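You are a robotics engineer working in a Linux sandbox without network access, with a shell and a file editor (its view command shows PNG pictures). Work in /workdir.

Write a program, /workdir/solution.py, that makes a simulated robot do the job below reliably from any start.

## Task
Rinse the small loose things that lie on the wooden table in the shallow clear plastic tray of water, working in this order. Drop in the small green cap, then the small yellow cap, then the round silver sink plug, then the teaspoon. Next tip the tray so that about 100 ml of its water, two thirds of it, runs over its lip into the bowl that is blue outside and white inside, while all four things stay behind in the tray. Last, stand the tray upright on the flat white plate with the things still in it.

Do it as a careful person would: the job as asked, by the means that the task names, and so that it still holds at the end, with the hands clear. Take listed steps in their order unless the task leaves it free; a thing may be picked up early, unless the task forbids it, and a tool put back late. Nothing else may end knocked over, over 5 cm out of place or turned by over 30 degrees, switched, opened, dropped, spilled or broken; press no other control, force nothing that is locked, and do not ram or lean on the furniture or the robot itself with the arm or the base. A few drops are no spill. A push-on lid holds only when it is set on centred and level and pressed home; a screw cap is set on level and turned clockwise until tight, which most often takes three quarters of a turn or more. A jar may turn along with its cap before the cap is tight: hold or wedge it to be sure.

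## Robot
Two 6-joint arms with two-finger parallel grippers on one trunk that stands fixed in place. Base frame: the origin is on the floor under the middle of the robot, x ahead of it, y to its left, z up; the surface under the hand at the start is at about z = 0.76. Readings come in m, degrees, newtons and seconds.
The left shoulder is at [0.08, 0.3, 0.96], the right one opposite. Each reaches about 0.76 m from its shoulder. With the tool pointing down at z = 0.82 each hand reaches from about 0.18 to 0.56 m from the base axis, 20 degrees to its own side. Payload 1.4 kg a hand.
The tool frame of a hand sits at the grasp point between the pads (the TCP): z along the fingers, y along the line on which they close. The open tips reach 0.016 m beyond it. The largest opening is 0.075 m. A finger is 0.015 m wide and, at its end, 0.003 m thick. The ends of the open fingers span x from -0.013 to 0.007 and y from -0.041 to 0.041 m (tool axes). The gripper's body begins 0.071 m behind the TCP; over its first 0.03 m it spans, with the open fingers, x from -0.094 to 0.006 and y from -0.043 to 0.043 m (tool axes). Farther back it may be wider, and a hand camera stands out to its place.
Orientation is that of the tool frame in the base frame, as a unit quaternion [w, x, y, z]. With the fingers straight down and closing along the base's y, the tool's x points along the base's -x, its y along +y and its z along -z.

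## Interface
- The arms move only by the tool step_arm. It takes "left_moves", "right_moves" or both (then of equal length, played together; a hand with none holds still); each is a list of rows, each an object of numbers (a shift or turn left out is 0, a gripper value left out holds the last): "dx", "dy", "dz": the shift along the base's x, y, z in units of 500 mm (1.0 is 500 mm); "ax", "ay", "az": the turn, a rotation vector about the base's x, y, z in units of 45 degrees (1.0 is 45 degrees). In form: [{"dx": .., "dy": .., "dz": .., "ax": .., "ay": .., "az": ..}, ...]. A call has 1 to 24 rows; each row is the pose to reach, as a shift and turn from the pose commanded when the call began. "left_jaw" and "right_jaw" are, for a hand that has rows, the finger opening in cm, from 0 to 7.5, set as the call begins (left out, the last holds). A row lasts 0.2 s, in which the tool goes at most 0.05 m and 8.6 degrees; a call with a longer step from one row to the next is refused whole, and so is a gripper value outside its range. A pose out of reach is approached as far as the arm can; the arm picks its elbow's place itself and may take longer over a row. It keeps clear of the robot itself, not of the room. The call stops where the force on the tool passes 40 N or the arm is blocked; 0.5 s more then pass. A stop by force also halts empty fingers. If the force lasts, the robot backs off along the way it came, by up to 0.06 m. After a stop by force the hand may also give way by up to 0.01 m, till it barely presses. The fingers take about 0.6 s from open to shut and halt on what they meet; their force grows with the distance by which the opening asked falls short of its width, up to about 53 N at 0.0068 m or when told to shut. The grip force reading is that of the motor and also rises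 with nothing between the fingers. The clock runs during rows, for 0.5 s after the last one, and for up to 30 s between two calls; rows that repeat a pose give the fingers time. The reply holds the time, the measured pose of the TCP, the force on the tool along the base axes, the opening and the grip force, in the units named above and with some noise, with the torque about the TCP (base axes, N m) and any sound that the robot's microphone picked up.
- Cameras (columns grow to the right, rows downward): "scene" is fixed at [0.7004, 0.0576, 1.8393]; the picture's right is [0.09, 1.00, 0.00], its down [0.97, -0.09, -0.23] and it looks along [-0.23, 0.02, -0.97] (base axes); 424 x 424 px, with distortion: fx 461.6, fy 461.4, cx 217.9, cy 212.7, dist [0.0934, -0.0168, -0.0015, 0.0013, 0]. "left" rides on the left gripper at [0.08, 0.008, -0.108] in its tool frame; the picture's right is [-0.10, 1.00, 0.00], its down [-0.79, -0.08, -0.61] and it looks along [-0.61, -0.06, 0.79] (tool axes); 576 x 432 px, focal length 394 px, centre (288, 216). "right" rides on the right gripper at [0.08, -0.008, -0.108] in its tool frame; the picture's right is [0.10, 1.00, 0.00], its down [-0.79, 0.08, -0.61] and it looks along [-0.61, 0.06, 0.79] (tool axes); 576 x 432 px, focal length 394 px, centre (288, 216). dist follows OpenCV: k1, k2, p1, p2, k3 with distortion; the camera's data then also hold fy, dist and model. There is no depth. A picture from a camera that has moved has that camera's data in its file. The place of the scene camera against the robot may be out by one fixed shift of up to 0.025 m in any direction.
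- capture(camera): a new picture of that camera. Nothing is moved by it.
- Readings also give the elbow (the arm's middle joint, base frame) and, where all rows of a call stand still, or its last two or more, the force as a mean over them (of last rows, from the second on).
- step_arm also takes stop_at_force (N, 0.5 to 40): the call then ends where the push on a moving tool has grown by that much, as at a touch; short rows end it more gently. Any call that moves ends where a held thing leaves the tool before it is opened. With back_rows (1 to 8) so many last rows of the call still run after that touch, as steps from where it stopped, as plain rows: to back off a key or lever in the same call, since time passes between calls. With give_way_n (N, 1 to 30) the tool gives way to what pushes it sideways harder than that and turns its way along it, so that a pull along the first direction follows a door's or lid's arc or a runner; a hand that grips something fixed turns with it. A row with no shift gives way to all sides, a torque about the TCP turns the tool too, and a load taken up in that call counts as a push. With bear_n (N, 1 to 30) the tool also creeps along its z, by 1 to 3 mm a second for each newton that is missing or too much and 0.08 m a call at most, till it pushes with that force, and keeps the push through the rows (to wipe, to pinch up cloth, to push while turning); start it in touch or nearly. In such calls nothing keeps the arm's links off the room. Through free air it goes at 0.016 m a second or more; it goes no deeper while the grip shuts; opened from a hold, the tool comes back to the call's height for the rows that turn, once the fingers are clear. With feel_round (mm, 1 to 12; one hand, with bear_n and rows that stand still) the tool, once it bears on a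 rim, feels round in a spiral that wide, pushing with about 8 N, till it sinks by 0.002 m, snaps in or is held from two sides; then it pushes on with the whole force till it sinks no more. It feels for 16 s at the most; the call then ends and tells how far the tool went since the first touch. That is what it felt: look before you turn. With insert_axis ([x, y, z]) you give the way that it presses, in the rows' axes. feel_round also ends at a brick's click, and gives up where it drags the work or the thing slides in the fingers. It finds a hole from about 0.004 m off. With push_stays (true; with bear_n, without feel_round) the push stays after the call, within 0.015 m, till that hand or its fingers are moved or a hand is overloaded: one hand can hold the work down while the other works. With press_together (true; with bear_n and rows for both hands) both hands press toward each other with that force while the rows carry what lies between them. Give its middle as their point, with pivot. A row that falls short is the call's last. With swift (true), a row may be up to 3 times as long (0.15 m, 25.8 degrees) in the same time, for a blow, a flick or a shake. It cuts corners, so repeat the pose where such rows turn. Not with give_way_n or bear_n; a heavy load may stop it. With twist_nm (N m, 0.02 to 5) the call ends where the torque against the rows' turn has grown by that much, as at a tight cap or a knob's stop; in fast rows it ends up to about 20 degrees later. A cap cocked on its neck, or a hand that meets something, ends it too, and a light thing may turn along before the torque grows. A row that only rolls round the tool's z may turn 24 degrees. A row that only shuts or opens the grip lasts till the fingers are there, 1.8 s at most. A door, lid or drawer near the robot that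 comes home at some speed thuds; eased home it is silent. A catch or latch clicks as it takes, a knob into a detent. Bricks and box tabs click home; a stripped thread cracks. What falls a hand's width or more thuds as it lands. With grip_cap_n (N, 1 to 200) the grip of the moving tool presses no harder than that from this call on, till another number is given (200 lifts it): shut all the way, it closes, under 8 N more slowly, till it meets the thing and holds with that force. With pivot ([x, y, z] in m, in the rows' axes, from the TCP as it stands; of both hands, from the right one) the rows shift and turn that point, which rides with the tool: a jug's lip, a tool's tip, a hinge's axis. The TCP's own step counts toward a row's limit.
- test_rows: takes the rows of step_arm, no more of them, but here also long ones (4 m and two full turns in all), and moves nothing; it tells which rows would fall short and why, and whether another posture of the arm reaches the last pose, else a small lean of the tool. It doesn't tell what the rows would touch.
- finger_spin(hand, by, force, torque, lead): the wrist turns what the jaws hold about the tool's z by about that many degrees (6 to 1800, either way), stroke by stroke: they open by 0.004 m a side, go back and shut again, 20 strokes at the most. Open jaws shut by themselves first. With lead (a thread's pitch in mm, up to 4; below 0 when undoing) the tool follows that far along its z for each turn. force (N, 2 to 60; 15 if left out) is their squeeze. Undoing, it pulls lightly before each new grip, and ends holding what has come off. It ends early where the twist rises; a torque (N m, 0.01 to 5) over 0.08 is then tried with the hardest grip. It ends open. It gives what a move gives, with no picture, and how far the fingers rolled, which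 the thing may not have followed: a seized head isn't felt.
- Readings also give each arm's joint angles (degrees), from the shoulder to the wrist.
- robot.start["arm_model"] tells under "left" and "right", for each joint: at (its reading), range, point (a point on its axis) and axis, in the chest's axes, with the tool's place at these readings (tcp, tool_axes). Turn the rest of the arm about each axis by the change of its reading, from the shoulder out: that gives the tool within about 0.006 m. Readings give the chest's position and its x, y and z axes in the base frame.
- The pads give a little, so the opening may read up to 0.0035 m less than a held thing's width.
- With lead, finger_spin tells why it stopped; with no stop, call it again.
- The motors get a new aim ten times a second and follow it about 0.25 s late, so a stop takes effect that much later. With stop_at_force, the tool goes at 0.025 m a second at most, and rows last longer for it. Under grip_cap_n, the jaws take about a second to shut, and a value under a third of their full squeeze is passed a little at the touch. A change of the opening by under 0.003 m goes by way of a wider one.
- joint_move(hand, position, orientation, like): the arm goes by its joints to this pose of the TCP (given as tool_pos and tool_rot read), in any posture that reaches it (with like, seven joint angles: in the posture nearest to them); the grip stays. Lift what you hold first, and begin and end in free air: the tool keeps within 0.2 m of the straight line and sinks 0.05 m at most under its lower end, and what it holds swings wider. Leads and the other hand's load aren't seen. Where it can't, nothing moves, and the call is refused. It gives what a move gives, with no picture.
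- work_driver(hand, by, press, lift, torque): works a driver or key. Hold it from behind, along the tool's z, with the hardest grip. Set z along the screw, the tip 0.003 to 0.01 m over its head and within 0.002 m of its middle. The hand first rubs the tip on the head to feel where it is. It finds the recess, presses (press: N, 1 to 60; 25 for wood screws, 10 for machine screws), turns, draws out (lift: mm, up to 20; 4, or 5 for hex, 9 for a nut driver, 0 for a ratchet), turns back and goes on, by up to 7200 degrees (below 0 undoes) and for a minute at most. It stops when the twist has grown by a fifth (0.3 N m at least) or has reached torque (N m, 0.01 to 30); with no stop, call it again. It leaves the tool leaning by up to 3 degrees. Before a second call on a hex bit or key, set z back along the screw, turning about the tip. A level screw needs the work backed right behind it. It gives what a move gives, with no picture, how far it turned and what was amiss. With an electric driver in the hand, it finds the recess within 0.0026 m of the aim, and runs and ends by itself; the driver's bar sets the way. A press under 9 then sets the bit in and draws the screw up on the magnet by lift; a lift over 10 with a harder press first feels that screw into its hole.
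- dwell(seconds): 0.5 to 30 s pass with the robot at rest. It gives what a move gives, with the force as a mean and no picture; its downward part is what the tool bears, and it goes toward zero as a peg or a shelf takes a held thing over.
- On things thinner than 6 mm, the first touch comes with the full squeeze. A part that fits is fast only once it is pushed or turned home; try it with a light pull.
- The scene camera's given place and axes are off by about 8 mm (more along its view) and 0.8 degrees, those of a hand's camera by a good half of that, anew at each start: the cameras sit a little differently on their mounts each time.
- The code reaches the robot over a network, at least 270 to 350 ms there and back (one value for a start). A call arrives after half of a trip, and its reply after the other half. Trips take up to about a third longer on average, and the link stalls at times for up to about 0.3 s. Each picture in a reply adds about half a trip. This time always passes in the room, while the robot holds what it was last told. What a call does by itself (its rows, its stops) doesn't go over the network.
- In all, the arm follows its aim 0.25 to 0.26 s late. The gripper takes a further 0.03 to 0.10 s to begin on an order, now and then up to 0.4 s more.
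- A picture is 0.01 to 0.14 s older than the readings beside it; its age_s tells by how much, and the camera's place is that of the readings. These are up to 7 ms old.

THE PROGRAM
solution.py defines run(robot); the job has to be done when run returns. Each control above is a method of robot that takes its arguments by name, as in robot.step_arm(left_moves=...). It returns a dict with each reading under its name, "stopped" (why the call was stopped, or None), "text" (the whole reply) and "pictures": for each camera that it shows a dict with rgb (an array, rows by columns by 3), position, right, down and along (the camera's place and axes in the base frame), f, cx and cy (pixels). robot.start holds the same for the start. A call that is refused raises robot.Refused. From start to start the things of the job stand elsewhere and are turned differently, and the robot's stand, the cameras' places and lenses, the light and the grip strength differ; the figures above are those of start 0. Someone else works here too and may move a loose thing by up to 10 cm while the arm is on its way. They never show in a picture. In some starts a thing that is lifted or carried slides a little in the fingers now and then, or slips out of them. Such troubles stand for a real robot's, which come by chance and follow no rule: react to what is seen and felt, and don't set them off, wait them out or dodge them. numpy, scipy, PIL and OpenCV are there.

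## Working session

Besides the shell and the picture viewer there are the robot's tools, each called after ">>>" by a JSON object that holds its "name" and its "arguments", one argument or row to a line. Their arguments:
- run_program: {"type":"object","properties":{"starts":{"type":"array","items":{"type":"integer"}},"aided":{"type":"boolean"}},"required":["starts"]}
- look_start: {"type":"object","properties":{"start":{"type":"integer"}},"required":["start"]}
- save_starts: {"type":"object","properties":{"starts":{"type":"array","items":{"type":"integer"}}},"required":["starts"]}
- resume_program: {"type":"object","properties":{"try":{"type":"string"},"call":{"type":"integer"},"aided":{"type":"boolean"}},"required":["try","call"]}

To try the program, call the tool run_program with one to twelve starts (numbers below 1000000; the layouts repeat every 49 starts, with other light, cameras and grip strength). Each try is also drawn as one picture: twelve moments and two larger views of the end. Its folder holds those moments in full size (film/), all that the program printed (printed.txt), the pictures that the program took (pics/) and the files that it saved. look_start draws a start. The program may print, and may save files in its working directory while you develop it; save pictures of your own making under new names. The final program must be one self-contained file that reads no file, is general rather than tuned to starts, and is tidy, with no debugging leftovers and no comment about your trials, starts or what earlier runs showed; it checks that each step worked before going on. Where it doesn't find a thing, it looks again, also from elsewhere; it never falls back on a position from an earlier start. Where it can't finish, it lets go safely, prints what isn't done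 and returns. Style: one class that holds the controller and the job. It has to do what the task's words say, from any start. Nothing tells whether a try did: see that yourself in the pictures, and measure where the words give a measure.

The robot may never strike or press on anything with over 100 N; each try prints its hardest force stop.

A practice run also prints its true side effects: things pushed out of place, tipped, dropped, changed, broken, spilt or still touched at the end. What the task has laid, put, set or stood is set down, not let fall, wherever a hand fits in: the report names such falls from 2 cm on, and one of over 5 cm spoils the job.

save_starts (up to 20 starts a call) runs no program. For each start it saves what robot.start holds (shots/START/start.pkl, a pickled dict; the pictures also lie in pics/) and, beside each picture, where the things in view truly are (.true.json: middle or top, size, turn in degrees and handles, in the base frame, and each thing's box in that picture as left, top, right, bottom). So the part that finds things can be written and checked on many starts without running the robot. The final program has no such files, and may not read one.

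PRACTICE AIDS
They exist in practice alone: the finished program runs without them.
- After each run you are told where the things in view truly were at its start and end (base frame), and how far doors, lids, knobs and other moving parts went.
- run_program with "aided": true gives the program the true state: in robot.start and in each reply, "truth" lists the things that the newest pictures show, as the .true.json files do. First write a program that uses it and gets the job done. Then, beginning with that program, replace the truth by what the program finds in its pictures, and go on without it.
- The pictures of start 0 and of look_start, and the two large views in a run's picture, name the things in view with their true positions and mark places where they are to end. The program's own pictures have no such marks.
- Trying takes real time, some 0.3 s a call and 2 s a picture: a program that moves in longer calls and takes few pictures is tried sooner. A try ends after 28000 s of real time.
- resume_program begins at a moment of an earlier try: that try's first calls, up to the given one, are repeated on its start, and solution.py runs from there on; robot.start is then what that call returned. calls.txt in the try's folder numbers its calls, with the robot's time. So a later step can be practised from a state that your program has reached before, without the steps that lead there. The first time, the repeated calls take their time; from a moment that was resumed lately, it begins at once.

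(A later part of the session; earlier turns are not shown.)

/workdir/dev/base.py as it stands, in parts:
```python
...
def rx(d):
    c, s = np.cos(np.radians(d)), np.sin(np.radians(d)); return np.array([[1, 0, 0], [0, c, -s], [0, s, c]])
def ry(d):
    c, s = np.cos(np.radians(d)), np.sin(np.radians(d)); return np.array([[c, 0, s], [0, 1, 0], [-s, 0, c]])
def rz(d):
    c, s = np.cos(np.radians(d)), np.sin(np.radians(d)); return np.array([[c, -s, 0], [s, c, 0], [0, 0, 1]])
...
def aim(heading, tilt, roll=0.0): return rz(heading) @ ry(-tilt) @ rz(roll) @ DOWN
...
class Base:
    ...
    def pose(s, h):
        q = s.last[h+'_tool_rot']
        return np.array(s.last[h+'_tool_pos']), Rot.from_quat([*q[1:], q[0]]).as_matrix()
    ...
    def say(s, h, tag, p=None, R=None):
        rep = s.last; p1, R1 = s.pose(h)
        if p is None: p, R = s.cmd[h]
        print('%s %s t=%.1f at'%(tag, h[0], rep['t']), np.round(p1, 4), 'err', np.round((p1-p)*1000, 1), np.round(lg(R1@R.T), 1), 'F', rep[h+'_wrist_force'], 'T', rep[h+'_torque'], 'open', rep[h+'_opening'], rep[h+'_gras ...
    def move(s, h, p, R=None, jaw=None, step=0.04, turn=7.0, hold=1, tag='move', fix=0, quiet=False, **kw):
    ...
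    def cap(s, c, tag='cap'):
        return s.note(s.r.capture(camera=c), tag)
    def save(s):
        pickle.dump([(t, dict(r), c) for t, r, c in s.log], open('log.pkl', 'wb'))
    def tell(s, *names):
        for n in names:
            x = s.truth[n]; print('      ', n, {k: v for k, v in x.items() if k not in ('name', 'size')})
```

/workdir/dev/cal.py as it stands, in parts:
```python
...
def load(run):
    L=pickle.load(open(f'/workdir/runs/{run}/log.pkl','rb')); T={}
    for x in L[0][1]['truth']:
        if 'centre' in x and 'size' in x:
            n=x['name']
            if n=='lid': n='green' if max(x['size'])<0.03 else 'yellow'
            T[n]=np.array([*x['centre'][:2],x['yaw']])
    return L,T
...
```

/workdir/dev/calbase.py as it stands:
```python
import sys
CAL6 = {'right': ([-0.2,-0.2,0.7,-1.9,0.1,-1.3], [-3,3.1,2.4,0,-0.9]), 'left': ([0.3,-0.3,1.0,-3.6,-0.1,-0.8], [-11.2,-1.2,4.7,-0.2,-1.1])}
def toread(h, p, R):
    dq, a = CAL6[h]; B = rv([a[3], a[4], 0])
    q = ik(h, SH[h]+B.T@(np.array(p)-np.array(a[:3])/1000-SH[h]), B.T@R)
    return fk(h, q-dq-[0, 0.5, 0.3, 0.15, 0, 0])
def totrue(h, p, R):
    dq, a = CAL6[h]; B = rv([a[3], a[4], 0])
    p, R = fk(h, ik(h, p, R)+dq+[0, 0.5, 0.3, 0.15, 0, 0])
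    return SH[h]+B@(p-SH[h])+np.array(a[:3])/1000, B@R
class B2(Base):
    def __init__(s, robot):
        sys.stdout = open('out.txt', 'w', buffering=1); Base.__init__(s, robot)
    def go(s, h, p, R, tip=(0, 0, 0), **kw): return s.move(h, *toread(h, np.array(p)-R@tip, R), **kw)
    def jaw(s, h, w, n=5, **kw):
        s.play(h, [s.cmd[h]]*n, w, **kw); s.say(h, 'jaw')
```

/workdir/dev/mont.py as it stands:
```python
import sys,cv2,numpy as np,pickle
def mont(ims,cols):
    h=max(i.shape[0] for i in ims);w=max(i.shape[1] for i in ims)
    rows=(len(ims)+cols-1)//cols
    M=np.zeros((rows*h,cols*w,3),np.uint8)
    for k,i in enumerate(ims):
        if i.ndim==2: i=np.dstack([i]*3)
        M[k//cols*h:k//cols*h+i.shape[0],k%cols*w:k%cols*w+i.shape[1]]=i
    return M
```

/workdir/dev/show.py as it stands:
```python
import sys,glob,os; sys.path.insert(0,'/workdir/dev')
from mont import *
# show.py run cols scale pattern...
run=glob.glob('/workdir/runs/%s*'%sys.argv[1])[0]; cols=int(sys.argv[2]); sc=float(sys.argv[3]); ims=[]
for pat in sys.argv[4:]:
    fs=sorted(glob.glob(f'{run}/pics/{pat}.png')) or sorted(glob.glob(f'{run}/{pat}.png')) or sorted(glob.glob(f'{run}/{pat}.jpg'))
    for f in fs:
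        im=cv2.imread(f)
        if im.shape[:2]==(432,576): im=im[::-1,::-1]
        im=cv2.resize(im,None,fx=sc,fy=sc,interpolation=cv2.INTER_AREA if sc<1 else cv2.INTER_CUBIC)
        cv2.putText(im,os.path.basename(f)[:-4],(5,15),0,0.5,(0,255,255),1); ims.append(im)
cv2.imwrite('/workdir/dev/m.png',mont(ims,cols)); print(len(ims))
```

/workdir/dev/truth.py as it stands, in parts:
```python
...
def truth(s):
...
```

>>> {"name": "run_program", "arguments": {
  "starts": [6],
  "aided": true
}}

```text
start 6: the program ran to its end; ended at 123 s after 61 calls; force stops 0; side effects: none; picture: runs/007_start6/film.png
truly, at the start (base frame, m): lid middle [0.57, -0.11, 0.765], turned -180.0 degrees; food box top [0.535, 0.011, 0.764], turned -11.0 degrees; lid middle [0.47, -0.11, 0.766], turned -180.0 degrees; plug middle [0.518, -0.288, 0.773], turned -53.0 degrees; teaspoon middle [0.628, -0.172, 0.767], turned -90.0 degrees; food box middle [0.535, 0.011, 0.79], turned -11.0 degrees; cereal bowl middle [0.476, 0.233, 0.794], turned 171.0 degrees; side plate middle [0.68, 0.23, 0.77], turned -180.0 degrees; rice cake pack middle [0.7, -0.2, 0.784], turned -175.0 degrees; film tail middle [0.69, -0.088, 0.771], turned to -0.0 degrees (shut 0.0, open -110.0); cucumber middle [0.67, 0.555, 0.783], turned -88.0 degrees; carrot middle [0.72, -0.47, 0.778], turned -80.0 degrees; ginger root middle [0.71, 0.05, 0.774], turned -110.0 degrees
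truly, at the end (base frame, m): food box top [0.534, 0.011, 0.764], turned -11.0 degrees; plug middle [0.509, 0.016, 0.786], turned -43.0 degrees; teaspoon middle [0.53, 0.017, 0.794], turned 165.0 degrees; food box middle [0.534, 0.011, 0.79], turned -11.0 degrees; cereal bowl middle [0.476, 0.233, 0.794], turned 171.0 degrees; side plate middle [0.68, 0.23, 0.77], turned -180.0 degrees; ginger root middle [0.71, 0.05, 0.774], turned -110.0 degrees; film tail middle [0.69, -0.088, 0.771], turned to -0.0 degrees (shut 0.0, open -110.0); rice cake pack middle [0.7, -0.2, 0.784], turned -175.0 degrees; tomato middle [0.866, 0.144, 0.785], turned -79.0 degrees; tomato middle [0.872, 0.066, 0.786], turned -34.0 degrees; tomato middle [0.884, -0.011, 0.785], turned 17.0 degrees
truly, parts that move: film tail turns from 0 (shut) to -110 (open) degrees: -0 at the start, -0 to -0 on the way, -0 at the end
```

```bash
cd /workdir; grep -v "^move\|^  fix\|^jaw" runs/007_start6/out.txt | sed -e "s/'//g; s/, handles.*//; s/ T \[[^]]*\]//; s/  */ /g" | cut -c1-150; tail -2 runs/007_start6/calls.txt; python3 dev/show.py 007 3 1 '00[1-9]_scene' '0[1-9]*_left'
```

```text
 green {centre: [0.57, -0.11, 0.766], yaw: 180.0, tilt: 0, foot_top_z: [0.76, 0.771]}
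 green {centre: [0.566, -0.112, 0.854], yaw: 180.0, tilt: 2, foot_top_z: [0.848, 0.86]}
 green {centre: [0.567, 0.005, 0.845], yaw: 156.0, tilt: 7, foot_top_z: [0.837, 0.852]}
 green {centre: [0.57, 0.007, 0.794], yaw: 156.0, tilt: 8, foot_top_z: [0.786, 0.802]}
 food box {centre: [0.535, 0.011, 0.79], yaw: -11.0, tilt: 0, foot_top_z: [0.76, 0.821]}
 green {centre: [0.57, 0.007, 0.769], yaw: 156.0, tilt: 0, foot_top_z: [0.764, 0.775]}
 green {centre: [0.57, 0.007, 0.769], yaw: 156.0, tilt: 0, foot_top_z: [0.764, 0.775]}
 food box {centre: [0.535, 0.011, 0.79], yaw: -12.0, tilt: 0, foot_top_z: [0.76, 0.821]}
 yellow {centre: [0.469, -0.108, 0.766], yaw: 179.0, tilt: 0, foot_top_z: [0.76, 0.773]}
 yellow {centre: [0.465, -0.11, 0.86], yaw: 179.0, tilt: 1, foot_top_z: [0.853, 0.866]}
 yellow {centre: [0.537, 0.009, 0.844], yaw: 150.0, tilt: 5, foot_top_z: [0.836, 0.852]}
 yellow {centre: [0.539, 0.011, 0.794], yaw: 150.0, tilt: 5, foot_top_z: [0.786, 0.803]}
 food box {centre: [0.535, 0.011, 0.79], yaw: -12.0, tilt: 0, foot_top_z: [0.76, 0.821]}
 yellow {centre: [0.539, 0.011, 0.77], yaw: 150.0, tilt: 0, foot_top_z: [0.764, 0.777]}
 yellow {centre: [0.538, 0.011, 0.77], yaw: 150.0, tilt: 0, foot_top_z: [0.764, 0.777]}
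 food box {centre: [0.534, 0.01, 0.79], yaw: -12.0, tilt: 0, foot_top_z: [0.76, 0.821]}
 plug {centre: [0.518, -0.288, 0.774], yaw: -53.0, tilt: 0, foot_top_z: [0.76, 0.787]
 plug {centre: [0.513, -0.288, 0.865], yaw: -54.0, tilt: 1, foot_top_z: [0.851, 0.88]
 plug {centre: [0.503, 0.016, 0.854], yaw: -59.0, tilt: 0, foot_top_z: [0.84, 0.868]
 plug {centre: [0.503, 0.017, 0.822], yaw: -59.0, tilt: 0, foot_top_z: [0.808, 0.835]
 food box {centre: [0.534, 0.01, 0.79], yaw: -12.0, tilt: 0, foot_top_z: [0.76, 0.821]}
 plug {centre: [0.51, 0.014, 0.786], yaw: -44.0, tilt: 16, foot_top_z: [0.76, 0.812]
 plug {centre: [0.51, 0.014, 0.786], yaw: -44.0, tilt: 16, foot_top_z: [0.76, 0.812]
 food box {centre: [0.534, 0.01, 0.79], yaw: -12.0, tilt: 0, foot_top_z: [0.76, 0.821]}
 teaspoon {centre: [0.604, -0.098, 0.767], yaw: -91.0, tilt: 17, foot_top_z: [0.756, 0.779]
 teaspoon {centre: [0.597, -0.101, 0.831], yaw: -91.0, tilt: 15, foot_top_z: [0.82, 0.842]
 teaspoon {centre: [0.531, 0.012, 0.855], yaw: 167.0, tilt: 19, foot_top_z: [0.841, 0.869]
 teaspoon {centre: [0.533, 0.013, 0.83], yaw: 167.0, tilt: 19, foot_top_z: [0.816, 0.845]
 food box {centre: [0.534, 0.011, 0.79], yaw: -11.0, tilt: 0, foot_top_z: [0.76, 0.821]}
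 teaspoon {centre: [0.53, 0.017, 0.794], yaw: 165.0, tilt: 16, foot_top_z: [0.77, 0.818]
 green {centre: [0.571, 0.007, 0.769], yaw: 155.0, tilt: 0, foot_top_z: [0.764, 0.775]}
 yellow {centre: [0.542, 0.014, 0.77], yaw: 154.0, tilt: 0, foot_top_z: [0.764, 0.777]}
 plug {centre: [0.509, 0.016, 0.786], yaw: -43.0, tilt: 16, foot_top_z: [0.761, 0.812]
 teaspoon {centre: [0.53, 0.017, 0.794], yaw: 165.0, tilt: 16, foot_top_z: [0.77, 0.818]
 food box {centre: [0.534, 0.011, 0.79], yaw: -11.0, tilt: 0, foot_top_z: [0.76, 0.821]}
60 122.7 s step_arm
61 123.1 s capture
7
```

View /workdir/dev/m.png

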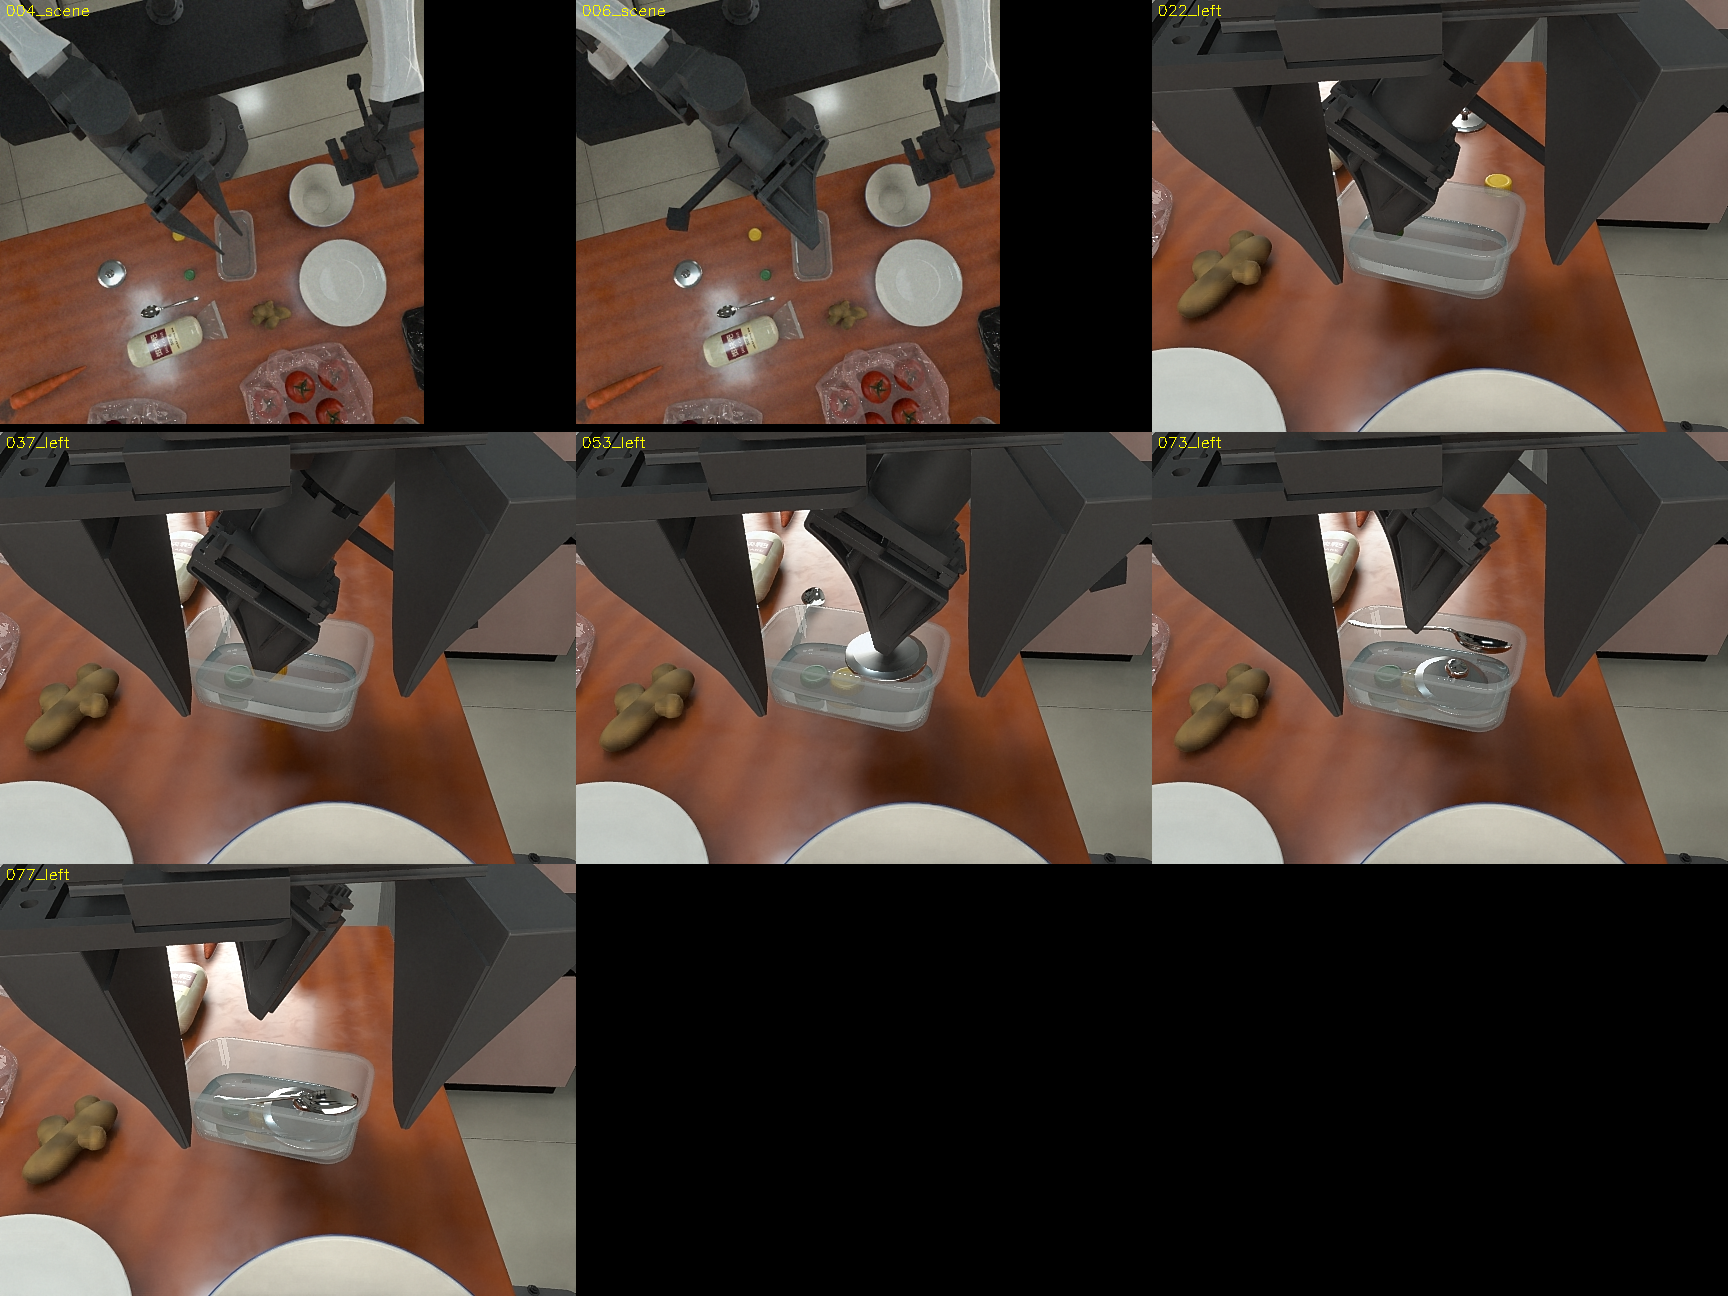

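```bash
cd /workdir; cat > dev/exp5.py <<'E'
def run(robot):
    b = B2(robot); h = 'left'; TIP = np.array([0.002, 0, 0.012]); up = np.array([0, 0, 1.]); ALL = ('food box', 'plug', 'teaspoon')
    try:
        tray = np.array([*b.truth['food box']['centre'][:2], 0.76]); ty = b.truth['food box']['yaw']
        bowl = np.array(b.truth['cereal bowl']['centre'])
        b.go('right', [0.40, -0.04, 0.95], aim(65, 15))
        G = rx(-6)@aim(0, 38); g = np.array([0.0, 0.037, 0.036])
        def hold(p, R, **kw): return b.go(h, p+R@g, R@G, TIP, **kw)
        R = rz(ty)
        hold(tray+0.07*up, R, jaw=0.028, fix=1); b.cap(h)
        hold(tray, R, step=0.01, fix=2); b.cap(h); b.cap('right'); b.tell(*ALL)
        b.jaw(h, 0.012, n=3); b.jaw(h, 0.0, grip_cap_n=200); b.cap(h); b.cap('right'); b.tell(*ALL)
        hold(tray+0.03*up, R, step=0.005); b.tell(*ALL); b.cap('right')
        hold(tray+[-0.03, 0.01, 0.085], R, step=0.01); b.tell(*ALL); b.cap(h)
        yaw = 80; lip = np.array([0.081, 0, 0.061])
        def at(a, z):
            R = rz(yaw)@ry(a); return np.array([*bowl[:2], z])+rz(yaw)@[0.01, 0, 0]-R@lip, R
        hold(np.array([0.46, 0.07, 0.845]), rz(30), step=0.015, turn=4)
        hold(*at(0, 0.906), step=0.015, turn=4, fix=1); b.tell(*ALL); b.cap(h)
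        for a, z in ((15, 0.895), (28, 0.885), (34, 0.88), (40, 0.878), (45, 0.876), (50, 0.875), (54, 0.875), (58, 0.875), (62, 0.875)):
            hold(*at(a, z), step=0.01, turn=0.8 if a > 30 else 2, hold=8); b.tell(*ALL)
            if a > 30: b.cap(h); b.cap('right')
        b.cap('scene')
        hold(*at(40, 0.885), step=0.01, turn=2); hold(*at(20, 0.895), step=0.01, turn=2); hold(*at(0, 0.91), step=0.01, turn=2); b.tell(*ALL)
        hold(np.array([0.46, 0.07, 0.845]), rz(30), step=0.015, turn=4); b.cap('scene'); b.cap(h)
    finally:
        b.save()
E
cat dev/base.py dev/calbase.py dev/exp5.py > solution.py; python3 dev/dry.py 007_start6 2>&1 | uniq | cut -c1-120| awk 'NR%4==1' | head -30
```

```text
(no output)
```

>>> {"name": "resume_program", "arguments": {
  "try": "007_start6",
  "call": 61,
  "aided": true
}}

```text
start 6: the program crashed; ended at 154 s after 20 calls; force stops 0; side effects: food box is still touched; picture: runs/008_start6/film.png
truly, at the start (base frame, m): lid middle [0.57, -0.11, 0.765], turned -180.0 degrees; food box top [0.535, 0.011, 0.764], turned -11.0 degrees; lid middle [0.47, -0.11, 0.766], turned -180.0 degrees; plug middle [0.518, -0.288, 0.773], turned -53.0 degrees; teaspoon middle [0.628, -0.172, 0.767], turned -90.0 degrees; food box middle [0.535, 0.011, 0.79], turned -11.0 degrees; cereal bowl middle [0.476, 0.233, 0.794], turned 171.0 degrees; side plate middle [0.68, 0.23, 0.77], turned -180.0 degrees; rice cake pack middle [0.7, -0.2, 0.784], turned -175.0 degrees; film tail middle [0.69, -0.088, 0.771], turned to -0.0 degrees (shut 0.0, open -110.0); cucumber middle [0.67, 0.555, 0.783], turned -88.0 degrees; carrot middle [0.72, -0.47, 0.778], turned -80.0 degrees; ginger root middle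 [0.71, 0.05, 0.774], turned -110.0 degrees
truly, at the end (base frame, m): food box top [0.46, 0.067, 0.829], turned 22.0 degrees; plug middle [0.442, 0.057, 0.852], turned -11.0 degrees; teaspoon middle [0.455, 0.079, 0.854], turned -155.0 degrees; food box middle [0.462, 0.065, 0.855], turned 22.0 degrees; cereal bowl middle [0.476, 0.233, 0.794], turned 171.0 degrees; side plate middle [0.68, 0.23, 0.77], turned -180.0 degrees; ginger root middle [0.71, 0.05, 0.774], turned -110.0 degrees; film tail middle [0.69, -0.088, 0.771], turned to -0.0 degrees (shut 0.0, open -110.0); rice cake pack middle [0.7, -0.2, 0.784], turned -175.0 degrees; tomato middle [0.866, 0.144, 0.785], turned -79.0 degrees; tomato middle [0.872, 0.066, 0.786], turned -34.0 degrees
truly, parts that move: film tail turns from 0 (shut) to -110 (open) degrees: -0 at the start, -0 to -0 on the way, -0 at the end
Traceback (most recent call last):
  File "solution.py", line 128, in run
    hold(*at(0, 0.906), step=0.015, turn=4, fix=1); b.tell(*ALL); b.cap(h)
    ~~~~^^^^^^^^^^^^^^^^^^^^^^^^^^^^^^^^^^^^^^^^^^
  File "solution.py", line 117, in hold
    def hold(p, R, **kw): return b.go(h, p+R@g, R@G, TIP, **kw)
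                                 ~~~~^^^^^^^^^^^^^^^^^^^^^^^^^^
  File "solution.py", line 107, in go
    def go(s, h, p, R, tip=(0, 0, 0), **kw): return s.move(h, *toread(h, np.array(p)-R@tip, R), **kw)
                                                    ~~~~~~^^^^^^^^^^^^^^^^^^^^^^^^^^^^^^^^^^^^^^^^^^^
  File "solution.py", line 83, in move
    rep = s.play(h, [(pc+p-p1, R@R1.T@Rc)]*2, None, tag)
  File "solution.py", line 63, in play
    rep = s.r.step_arm(**a); s.cmd[h] = part[-1]; s.note(rep, tag)
Refused: row 1 steps farther than a row can; nothing moved
```

```bash
cd /workdir; ls runs; cat runs/008*/out.txt | grep -v "^ *plug" | sed -e "s/'//g; s/, handles.*//; s/  */ /g; s/, foot_top_z//; s/centre: //" | cut -c1-170; python3 dev/show.py 008 5 0.6 '0*_left' '0*_right'
```

```text
003_start0
004_start0
004_start17
004_start30
004_start6
005_start6
006_start6
007_start6
008_start6
move r t=126.7 at [ 0.3964 -0.0454 0.9531] err [-1.8 -2.2 4.5] [ 0. -0. -0.1] F [-2.5, -2.9, -0.9] T [-0.01, -0.03, -0.07] open 0.075 0.1
move l t=130.4 at [0.5397 0.0497 0.8717] err [ 1.5 -2. 6.8] [-0.8 -0.6 -0.7] F [0.4, 0.5, 1.4] T [0.05, 0.03, -0.03] open 0.0283 0.1
 fix l t=131.6 at [0.5389 0.0523 0.8622] err [ 0.7 0.6 -2.7] [0.2 0.1 0.2] F [-2.0, 0.0, 1.4] T [-0.01, 0.0, -0.04] open 0.0283 0.0
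move l t=134.7 at [0.5423 0.0494 0.8019] err [ 4.2 -1.9 7.5] [-0.3 -0.6 -0.1] F [-0.4, -0.1, 1.4] T [0.02, 0.05, 0.08] open 0.0283 0.0
 fix l t=137.1 at [0.5369 0.0522 0.7923] err [-1.2 0.9 -2.1] [-0. -0. -0.1] F [-3.1, 1.5, 1.0] T [0.0, -0.06, 0.04] open 0.0283 0.0
 food box {[0.534, 0.011, 0.79], yaw: -11.0, tilt: 0: [0.76, 0.821]}
 teaspoon {[0.53, 0.019, 0.794], yaw: 163.0, tilt: 21: [0.769, 0.819]
jaw l t=139.8 at [0.5367 0.052 0.792 ] err [ 1.9 -0.7 3.7] [-0.5 -0.8 -0.2] F [-5.3, 3.0, 1.3] T [-0.03, -0.02, -0.02] open 0.0122 0.1
jaw l t=141.8 at [0.537 0.0521 0.7921] err [ 2.2 -0.6 3.8] [-0.6 -0.8 -0. ] F [-3.5, 2.0, 1.0] T [-0.16, -0.05, -0.08] open 0.0062 49.9
 food box {[0.534, 0.01, 0.79], yaw: -11.0, tilt: 0: [0.76, 0.821]}
 teaspoon {[0.536, 0.026, 0.788], yaw: 173.0, tilt: 30: [0.765, 0.811]
move l t=145.6 at [0.529 0.0562 0.7998] err [ -9.1 4.7 -24.9] [ 1.1 2.7 -0.2] F [1.8, -0.1, -4.7] T [0.03, -0.1, 0.05] open 0.006 50.5
 food box {[0.525, 0.015, 0.795], yaw: -11.0, tilt: 4: [0.758, 0.831]}
 teaspoon {[0.527, 0.03, 0.793], yaw: 173.0, tilt: 24: [0.774, 0.811]
move l t=148.8 at [0.5013 0.0674 0.8565] err [ -7.3 5.5 -23.9] [ 1.9 3.4 -0.8] F [6.1, -2.2, -5.1] T [0.08, -0.02, -0.03] open 0.006 49.3
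 food box {[0.498, 0.026, 0.85], yaw: -11.0, tilt: 5: [0.812, 0.889]}
 teaspoon {[0.5, 0.042, 0.849], yaw: 172.0, tilt: 23: [0.831, 0.866]
move l t=152.3 at [0.4453 0.0999 0.863 ] err [ 6.2 -3.4 -20. ] [ 1. 3.5 -9.5] F [4.0, -1.8, -3.5] T [0.1, 0.05, -0.07] open 0.006 50.5
move l t=153.5 at [0.4432 0.1019 0.8626] err [ 15.8 -64.9 -24.4] [ -3. 5. -58.4] F [3.4, -2.4, -4.1] T [0.08, 0.01, -0.03] open 0.006 50.5
6
```

View /workdir/dev/m.png

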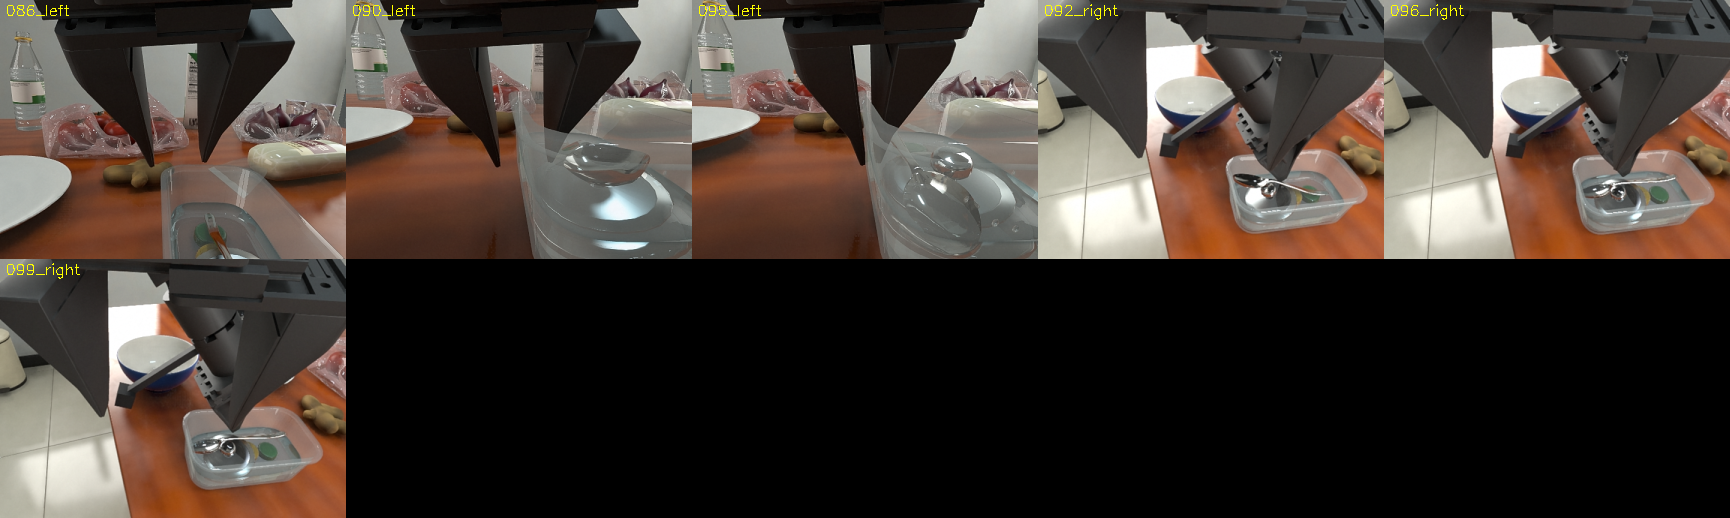

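```bash
cd /workdir; python3 -c "
import pickle
L=pickle.load(open('runs/008_start6/log.pkl','rb'))
for t,r,c in L[-2:]:
    print({k:v for k,v in r.items() if k not in L[1][1]}, r['stopped']); print([l for l in r['text'].split('\n') if '_' not in l.split(':')[0]])
"; cat runs/008_start6/calls.txt | tail -5
python3 - <<'E'
s=open('/workdir/dev/exp5.py').read()
s=s.replace("b.go('right', [0.40, -0.04, 0.95], aim(65, 15))","b.go('right', [0.45, -0.16, 1.0], aim(80, 15))")
s=s.replace("def hold(p, R, **kw): return b.go(h, p+R@g, R@G, TIP, **kw)","""S = [np.zeros(3), np.eye(3), False]
        def hold(p, R, **kw):
            pr, Rr = toread(h, p+R@g-R@G@TIP, R@G)
            b.move(h, pr+S[0], S[1]@Rr, quiet=True, **kw); b.say(h, 'hold', pr, Rr)
            if S[2]: S[:2] = b.cmd[h][0]-b.pose(h)[0], b.cmd[h][1]@b.pose(h)[1].T""")
s=s.replace("hold(tray+0.03*up, R, step=0.005); b.tell(*ALL); b.cap('right')","S[2] = True; hold(tray+0.04*up, R, step=0.005); b.tell(*ALL)").replace("turn=4, fix=1)","turn=4)").replace("; b.cap('right'); b.tell(*ALL)","")
open('/workdir/dev/exp5.py','w').write(s)
E
cat dev/base.py dev/calbase.py dev/exp5.py > solution.py; python3 dev/dry.py 007_start6 2>&1 | uniq | cut -c1-120| awk 'NR%4==1' | head -30
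```

```text
{'left hand out of reach, approached as far as the arm can': 'row 11 (row 11: the arm would meet the other arm; short by 0.009 m and 4.0 degrees)', "left joints allow a turn about the tool's z of": [0.0, -70.0]} None
['t: 152.3', 'left hand out of reach, approached as far as the arm can: row 11 (row 11: the arm would meet the other arm; short by 0.009 m and 4.0 degrees)', "left joints allow a turn about the tool's z of: [0.0, -70.0]", 'chest position: [-0.0, -0.0, 0.96]', 'chest axes: [[1.0, 0.0, 0.0], [0.0, 1.0, 0.0], [0.0, 0.0, 1.0]]']
{'left hand out of reach, approached as far as the arm can': 'row 2 (row 2: the arm would meet the other arm; short by 0.005 m and 3.0 degrees)', "left joints allow a turn about the tool's z of": [0.0, -60.0]} None
['t: 153.5', 'left hand out of reach, approached as far as the arm can: row 2 (row 2: the arm would meet the other arm; short by 0.005 m and 3.0 degrees)', "left joints allow a turn about the tool's z of: [0.0, -60.0]", 'chest position: [-0.0, -0.0, 0.96]', 'chest axes: [[1.0, 0.0, 0.0], [0.0, 1.0, 0.0], [0.0, 0.0, 1.0]]']
76 146.0 s capture
77 148.8 s step_arm
78 149.1 s capture
79 152.3 s step_arm
80 153.5 s step_arm
BAD right [ 0.448 -0.163  0.998] [ 19.19823602  32.90219167  56.74314424  84.24615598 -13.4743869
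```

>>> {"name": "resume_program", "arguments": {
  "try": "007_start6",
  "call": 61,
  "aided": true
}}

```text
start 6: the program ran to its end; ended at 219 s after 47 calls; force stops 0; side effects: food box tipped; spilled 92 ml or g; food box is still touched; something was spilt; picture: runs/009_start6/film.png
truly, at the start (base frame, m): lid middle [0.57, -0.11, 0.765], turned -180.0 degrees; food box top [0.535, 0.011, 0.764], turned -11.0 degrees; lid middle [0.47, -0.11, 0.766], turned -180.0 degrees; plug middle [0.518, -0.288, 0.773], turned -53.0 degrees; teaspoon middle [0.628, -0.172, 0.767], turned -90.0 degrees; food box middle [0.535, 0.011, 0.79], turned -11.0 degrees; cereal bowl middle [0.476, 0.233, 0.794], turned 171.0 degrees; side plate middle [0.68, 0.23, 0.77], turned -180.0 degrees; rice cake pack middle [0.7, -0.2, 0.784], turned -175.0 degrees; film tail middle [0.69, -0.088, 0.771], turned to -0.0 degrees (shut 0.0, open -110.0); cucumber middle [0.67, 0.555, 0.783], turned -88.0 degrees; carrot middle [0.72, -0.47, 0.778], turned -80.0 degrees; ginger root middle [0.71, 0.05, 0.774], turned -110.0 degrees
truly, at the end (base frame, m): lid middle [0.506, 0.122, 0.854], turned 180.0 degrees; food box top [0.504, 0.106, 0.818], turned 37.0 degrees; plug middle [0.479, 0.087, 0.816], turned -39.0 degrees; teaspoon middle [0.478, 0.107, 0.833], turned -134.0 degrees; food box middle [0.488, 0.094, 0.835], turned 37.0 degrees; cereal bowl middle [0.482, 0.248, 0.794], turned 180.0 degrees; side plate middle [0.68, 0.23, 0.77], turned -180.0 degrees; ginger root middle [0.71, 0.05, 0.774], turned -110.0 degrees; rice cake pack middle [0.7, -0.2, 0.784], turned -175.0 degrees; film tail middle [0.69, -0.088, 0.771], turned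 to -0.0 degrees (shut 0.0, open -110.0); tomato middle [0.866, 0.144, 0.785], turned -79.0 degrees; tomato middle [0.872, 0.066, 0.786], turned -34.0 degrees
truly, parts that move: film tail turns from 0 (shut) to -110 (open) degrees: -0 at the start, -0 to -0 on the way, -0 at the end
```

```bash
cd /workdir; cat runs/009*/out.txt | tail -n +14 | grep -v "^ *plug" | sed -e "s/'//g; s/, handles.*//; s/  */ /g; s/, foot_top_z.*//; s/centre: //; s/at \[[^]]*\] //" | cut -c1-170; python3 dev/show.py 009 5 0.6 '1*_left' '1*_right' '1*_scene'
```

```text
hold l t=152.9 err [ 0.5 -2.1 7.9] [-1. -0.4 -0.9] F [5.2, -3.1, -2.9] T [0.09, 0.07, -0.06] open 0.0069 50.3
hold l t=157.1 err [ 3.8 -10.2 15. ] [-2.6 -2.3 0.2] F [-3.7, 0.1, -1.3] T [0.04, 0.05, -0.05] open 0.0064 50.5
 food box {[0.479, 0.145, 0.859], yaw: 87.0, tilt: 36
 teaspoon {[0.464, 0.147, 0.855], yaw: -86.0, tilt: 50
hold l t=161.8 err [ 6.1 -0.2 1.8] [ 0.7 -1.5 0.9] F [2.7, -4.0, 1.0] T [0.07, -0.02, 0.02] open 0.0064 50.3
 food box {[0.478, 0.147, 0.857], yaw: 86.0, tilt: 24
 teaspoon {[0.463, 0.148, 0.853], yaw: -88.0, tilt: 39
hold l t=166.1 err [-3.3 6.4 -6.9] [1.5 1.2 0.2] F [4.1, -1.3, -1.5] T [0.14, 0.09, -0.02] open 0.0064 49.7
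 food box {[0.466, 0.15, 0.857], yaw: 84.0, tilt: 11
 teaspoon {[0.45, 0.15, 0.854], yaw: -92.0, tilt: 26
hold l t=170.9 err [-6.1 2.8 -5.3] [ 0.9 1.5 -0.3] F [1.1, -1.1, -4.2] T [0.1, 0.11, 0.02] open 0.0064 49.8
 food box {[0.462, 0.145, 0.863], yaw: 84.0, tilt: 5
 teaspoon {[0.446, 0.145, 0.861], yaw: -92.0, tilt: 20
hold l t=176.5 err [-2.7 1.2 -3.3] [0.2 0.8 0.3] F [0.2, 0.1, -4.2] T [0.14, 0.12, -0.01] open 0.0064 49.8
 food box {[0.466, 0.143, 0.875], yaw: 84.0, tilt: 2
 teaspoon {[0.45, 0.143, 0.873], yaw: -92.0, tilt: 16
hold l t=181.5 err [2.6 0.8 1. ] [ 0.2 -0.5 0.4] F [-1.9, 0.0, -4.2] T [0.15, 0.08, 0.04] open 0.0064 49.8
 food box {[0.472, 0.144, 0.887], yaw: 85.0, tilt: 7
 teaspoon {[0.456, 0.143, 0.885], yaw: -91.0, tilt: 15
hold l t=186.7 err [ 1.1 -0.5 4.4] [-0.2 -0.7 -0.2] F [-4.4, -0.1, -3.7] T [0.18, 0.12, 0.03] open 0.0064 50.1
 food box {[0.471, 0.144, 0.898], yaw: 84.0, tilt: 12
 teaspoon {[0.455, 0.144, 0.896], yaw: -92.0, tilt: 15
hold l t=191.5 err [1.2 0.1 3.7] [ 0.3 -1.1 0.3] F [-1.7, 0.0, -2.4] T [0.17, 0.12, 0.03] open 0.0064 49.9
 food box {[0.472, 0.147, 0.904], yaw: 84.0, tilt: 16
 teaspoon {[0.456, 0.146, 0.902], yaw: -91.0, tilt: 16
hold l t=196.6 err [-1.3 -0.3 -2.2] [ 0.2 0.3 -0.1] F [-3.4, 0.2, -3.0] T [0.19, 0.11, 0.05] open 0.0064 50.6
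 food box {[0.469, 0.148, 0.903], yaw: 84.0, tilt: 20
 teaspoon {[0.453, 0.148, 0.902], yaw: -92.0, tilt: 16
hold l t=201.4 err [ 0.1 -0.8 -1. ] [0.2 0.3 0. ] F [-4.9, -0.4, -4.2] T [0.16, 0.06, 0.03] open 0.0064 50.6
 food box {[0.471, 0.151, 0.911], yaw: 85.0, tilt: 24
 teaspoon {[0.455, 0.15, 0.91], yaw: -91.0, tilt: 18
hold l t=206.7 err [ 0.7 1.6 -2.6] [-1.8 0.9 -0.4] F [3.0, -0.2, -4.1] T [0.04, 0.12, -0.05] open 0.0064 50.2
hold l t=210.5 err [-1.7 -2.4 6.6] [-1. -0.6 -0.6] F [-2.7, 1.9, -2.8] T [0.04, 0.13, -0.09] open 0.0062 50.5
hold l t=214.1 err [ 0.2 -17.9 11.7] [-4. -0.8 -0.8] F [-4.2, -0.4, 3.0] T [-0.16, 0.2, -0.05] open 0.0062 49.9
 food box {[0.473, 0.145, 0.854], yaw: 87.0, tilt: 42
 teaspoon {[0.458, 0.147, 0.85], yaw: -85.0, tilt: 56
hold l t=218.2 err [12. 19.8 -2. ] [ 4.7 -2. 2.2] F [1.8, -0.7, 0.9] T [0.1, -0.05, 0.07] open 0.0062 49.9
18
```

View /workdir/dev/m.png

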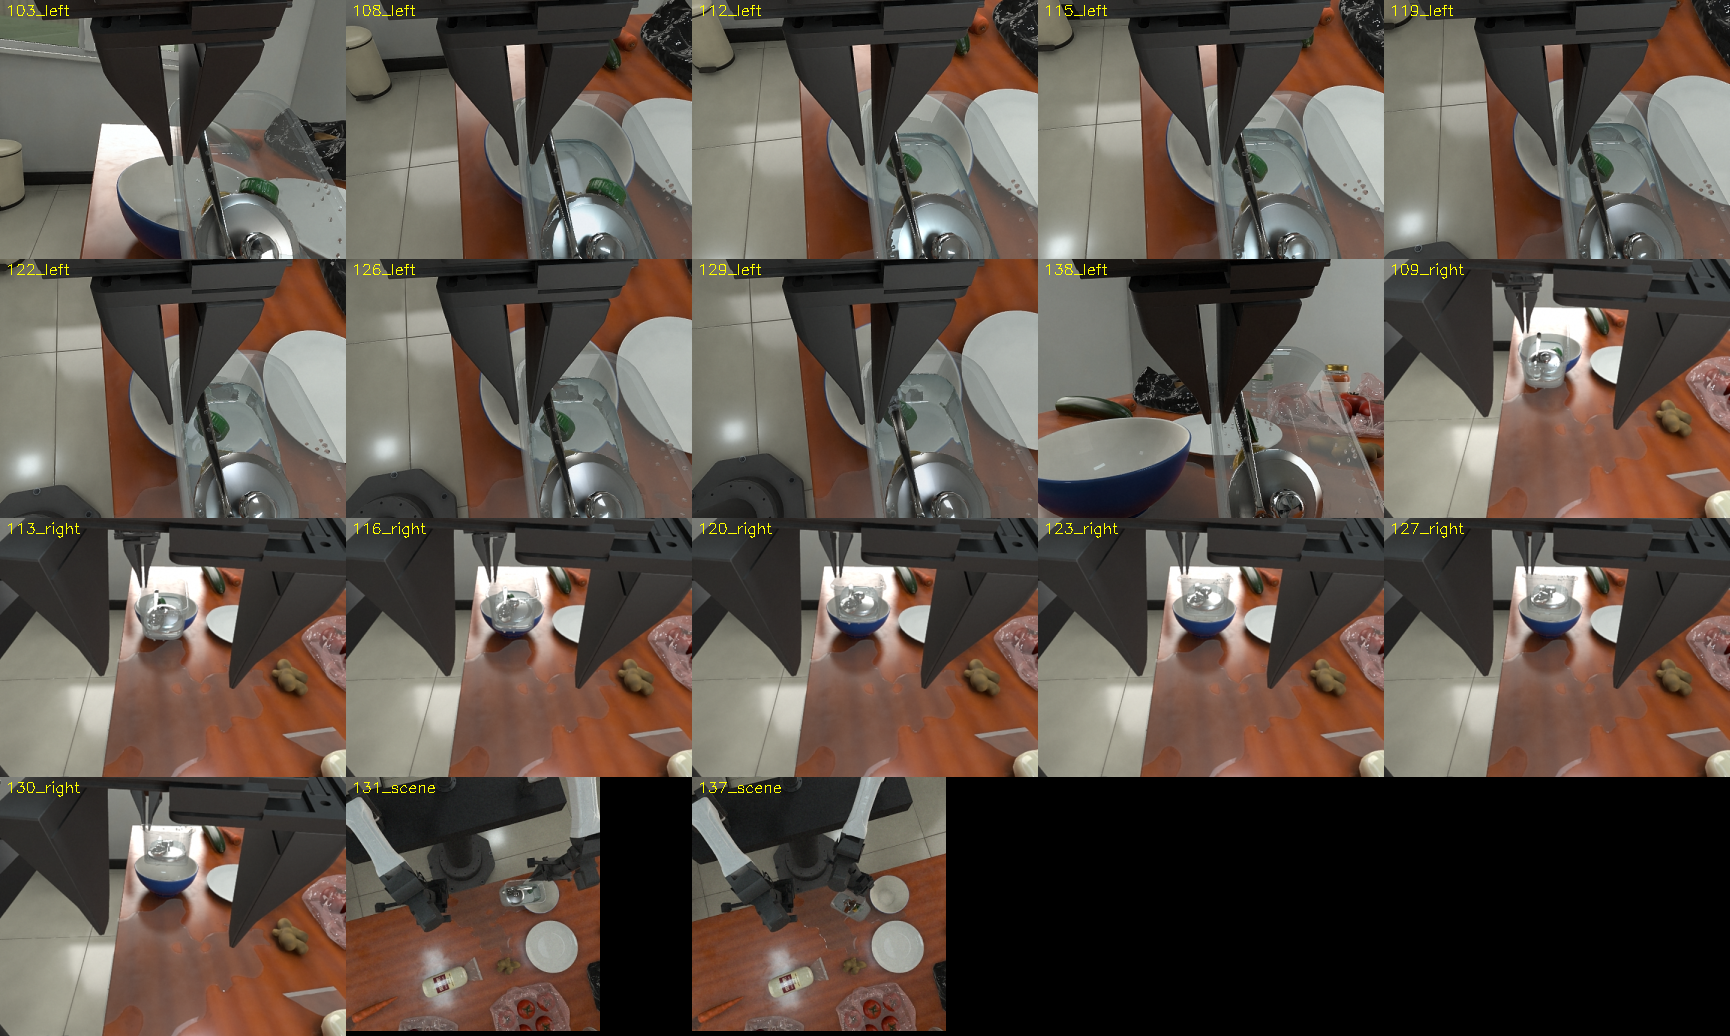

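```bash
cd /workdir; cat runs/009*/out.txt | head -14 | sed -e "s/'//g; s/, handles.*//; s/  */ /g; s/centre: //" | cut -c1-190;  python3 -c "
import pickle
L=pickle.load(open('runs/009_start6/log.pkl','rb'))
for t,r,c in L[6:20]:
    print(t,r.get('t'),[(x['name'][:4],x['centre'],x['yaw'],x['tilt']) for x in r['truth'] if x['name'] in('food box','teaspoon') and 'centre' in x], r.get('left_opening'))
"; ls -la --time-style=full-iso runs/009_start6/pics/*.png | awk '{print $7,$9}' | head -8;  python3 dev/show.py 009 3 1 '09*_left' '10[0-2]_left'
```

```text
move r t=127.1 at [ 0.4444 -0.1673 1.0021] err [-3.4 -4.6 4.4] [-0.2 -0.2 -0.5] F [-5.4, -2.9, -2.9] T [-0.02, -0.04, -0.06] open 0.075 0.1
hold l t=132.0 at [0.5381 0.0521 0.8628] err [-0.1 0.4 -2.1] [0.4 0.1 0.2] F [-2.9, 1.8, 0.8] T [-0.03, 0.01, -0.05] open 0.0283 0.1
hold l t=137.6 at [0.5369 0.0518 0.7927] err [-1.2 0.5 -1.7] [0.1 0.2 0. ] F [-4.5, 3.3, 0.9] T [-0.02, -0.02, -0.03] open 0.0283 0.0
jaw l t=139.8 at [0.537 0.0518 0.7927] err [ 1.4 -2. 4.2] [-0.7 -0.5 -0.7] F [-4.0, 2.3, 1.6] T [-0.07, 0.05, -0.04] open 0.0122 0.1
jaw l t=141.8 at [0.5375 0.0517 0.7926] err [ 1.9 -2.1 4.1] [-0.8 -0.5 -0.6] F [-2.7, 1.4, 0.7] T [-0.14, -0.03, -0.05] open 0.0062 50.0
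hold l t=145.7 at [0.5248 0.0585 0.806 ] err [-13.4 6.9 -28.7] [ 2. 3.9 -0.2] F [-0.1, 0.4, 0.5] T [-0.04, -0.03, -0.03] open 0.0071 50.1
 food box {[0.52, 0.015, 0.79], yaw: -11.0, tilt: 0, foot_top_z: [0.76, 0.821]}
 plug {[0.499, 0.019, 0.786], yaw: -47.0, tilt: 16, foot_top_z: [0.761, 0.812]
 teaspoon {[0.521, 0.03, 0.786], yaw: 173.0, tilt: 18, foot_top_z: [0.765, 0.807]
hold l t=148.8 at [0.5136 0.061 0.8815] err [ 5. -0.9 1.1] [ 0.5 -0.1 -0.3] F [2.2, -1.7, -3.1] T [0.08, -0.06, -0.07] open 0.0069 50.2
 food box {[0.51, 0.017, 0.867], yaw: -10.0, tilt: 4, foot_top_z: [0.831, 0.903]}
 plug {[0.49, 0.021, 0.862], yaw: -47.0, tilt: 20, foot_top_z: [0.833, 0.89]
 teaspoon {[0.512, 0.032, 0.863], yaw: 173.0, tilt: 20, foot_top_z: [0.837, 0.889]
hold l t=152.9 at [0.4396 0.1012 0.8909] err [ 0.5 -2.1 7.9] [-1. -0.4 -0.9] F [5.2, -3.1, -2.9] T [0.09, 0.07, -0.06] open 0.0069 50.3
move 136.3 [('teas', [0.53, 0.018, 0.794], 164.0, 18), ('food', [0.534, 0.011, 0.79], -11.0, 0)] 0.0283
move 137.6 [('teas', [0.53, 0.02, 0.794], 164.0, 24), ('food', [0.534, 0.011, 0.79], -11.0, 0)] 0.0283
cap None [('teas', [0.53, 0.02, 0.794], 164.0, 24), ('food', [0.534, 0.011, 0.79], -11.0, 0)] None
move 139.8 [('teas', [0.53, 0.02, 0.794], 164.0, 29), ('food', [0.534, 0.011, 0.79], -11.0, 0)] 0.0122
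move 141.8 [('teas', [0.532, 0.027, 0.789], 174.0, 38), ('food', [0.534, 0.009, 0.79], -11.0, 0)] 0.0062
cap None [('teas', [0.532, 0.027, 0.789], 174.0, 38), ('food', [0.534, 0.009, 0.79], -11.0, 0)] None
move 145.7 [('teas', [0.521, 0.03, 0.786], 173.0, 18), ('food', [0.52, 0.015, 0.79], -11.0, 0)] 0.0071
move 148.8 [('teas', [0.512, 0.032, 0.863], 173.0, 20), ('food', [0.51, 0.017, 0.867], -10.0, 4)] 0.0069
cap None [('teas', [0.512, 0.032, 0.863], 173.0, 20), ('food', [0.51, 0.017, 0.867], -10.0, 4)] None
move 152.9 [('teas', [0.456, 0.077, 0.872], -146.0, 22), ('food', [0.465, 0.064, 0.877], 30.0, 5)] 0.0069
move 157.1 [('teas', [0.464, 0.147, 0.855], -86.0, 50), ('food', [0.479, 0.145, 0.859], 87.0, 36)] 0.0064
cap None [('teas', [0.464, 0.147, 0.855], -86.0, 50), ('food', [0.479, 0.145, 0.859], 87.0, 36)] None
move 161.8 [('teas', [0.463, 0.148, 0.853], -88.0, 39), ('food', [0.478, 0.147, 0.857], 86.0, 24)] 0.0064
move 166.1 [('teas', [0.45, 0.15, 0.854], -92.0, 26), ('food', [0.466, 0.15, 0.857], 84.0, 11)] 0.0064
00:00:00.000000000 runs/009_start6/pics/082_scene.png
00:00:00.000000000 runs/009_start6/pics/087_left.png
00:00:00.000000000 runs/009_start6/pics/091_left.png
00:00:00.000000000 runs/009_start6/pics/095_left.png
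00:00:00.000000000 runs/009_start6/pics/099_left.png
00:00:00.000000000 runs/009_start6/pics/103_left.png
00:00:00.000000000 runs/009_start6/pics/108_left.png
00:00:00.000000000 runs/009_start6/pics/109_right.png
3
```

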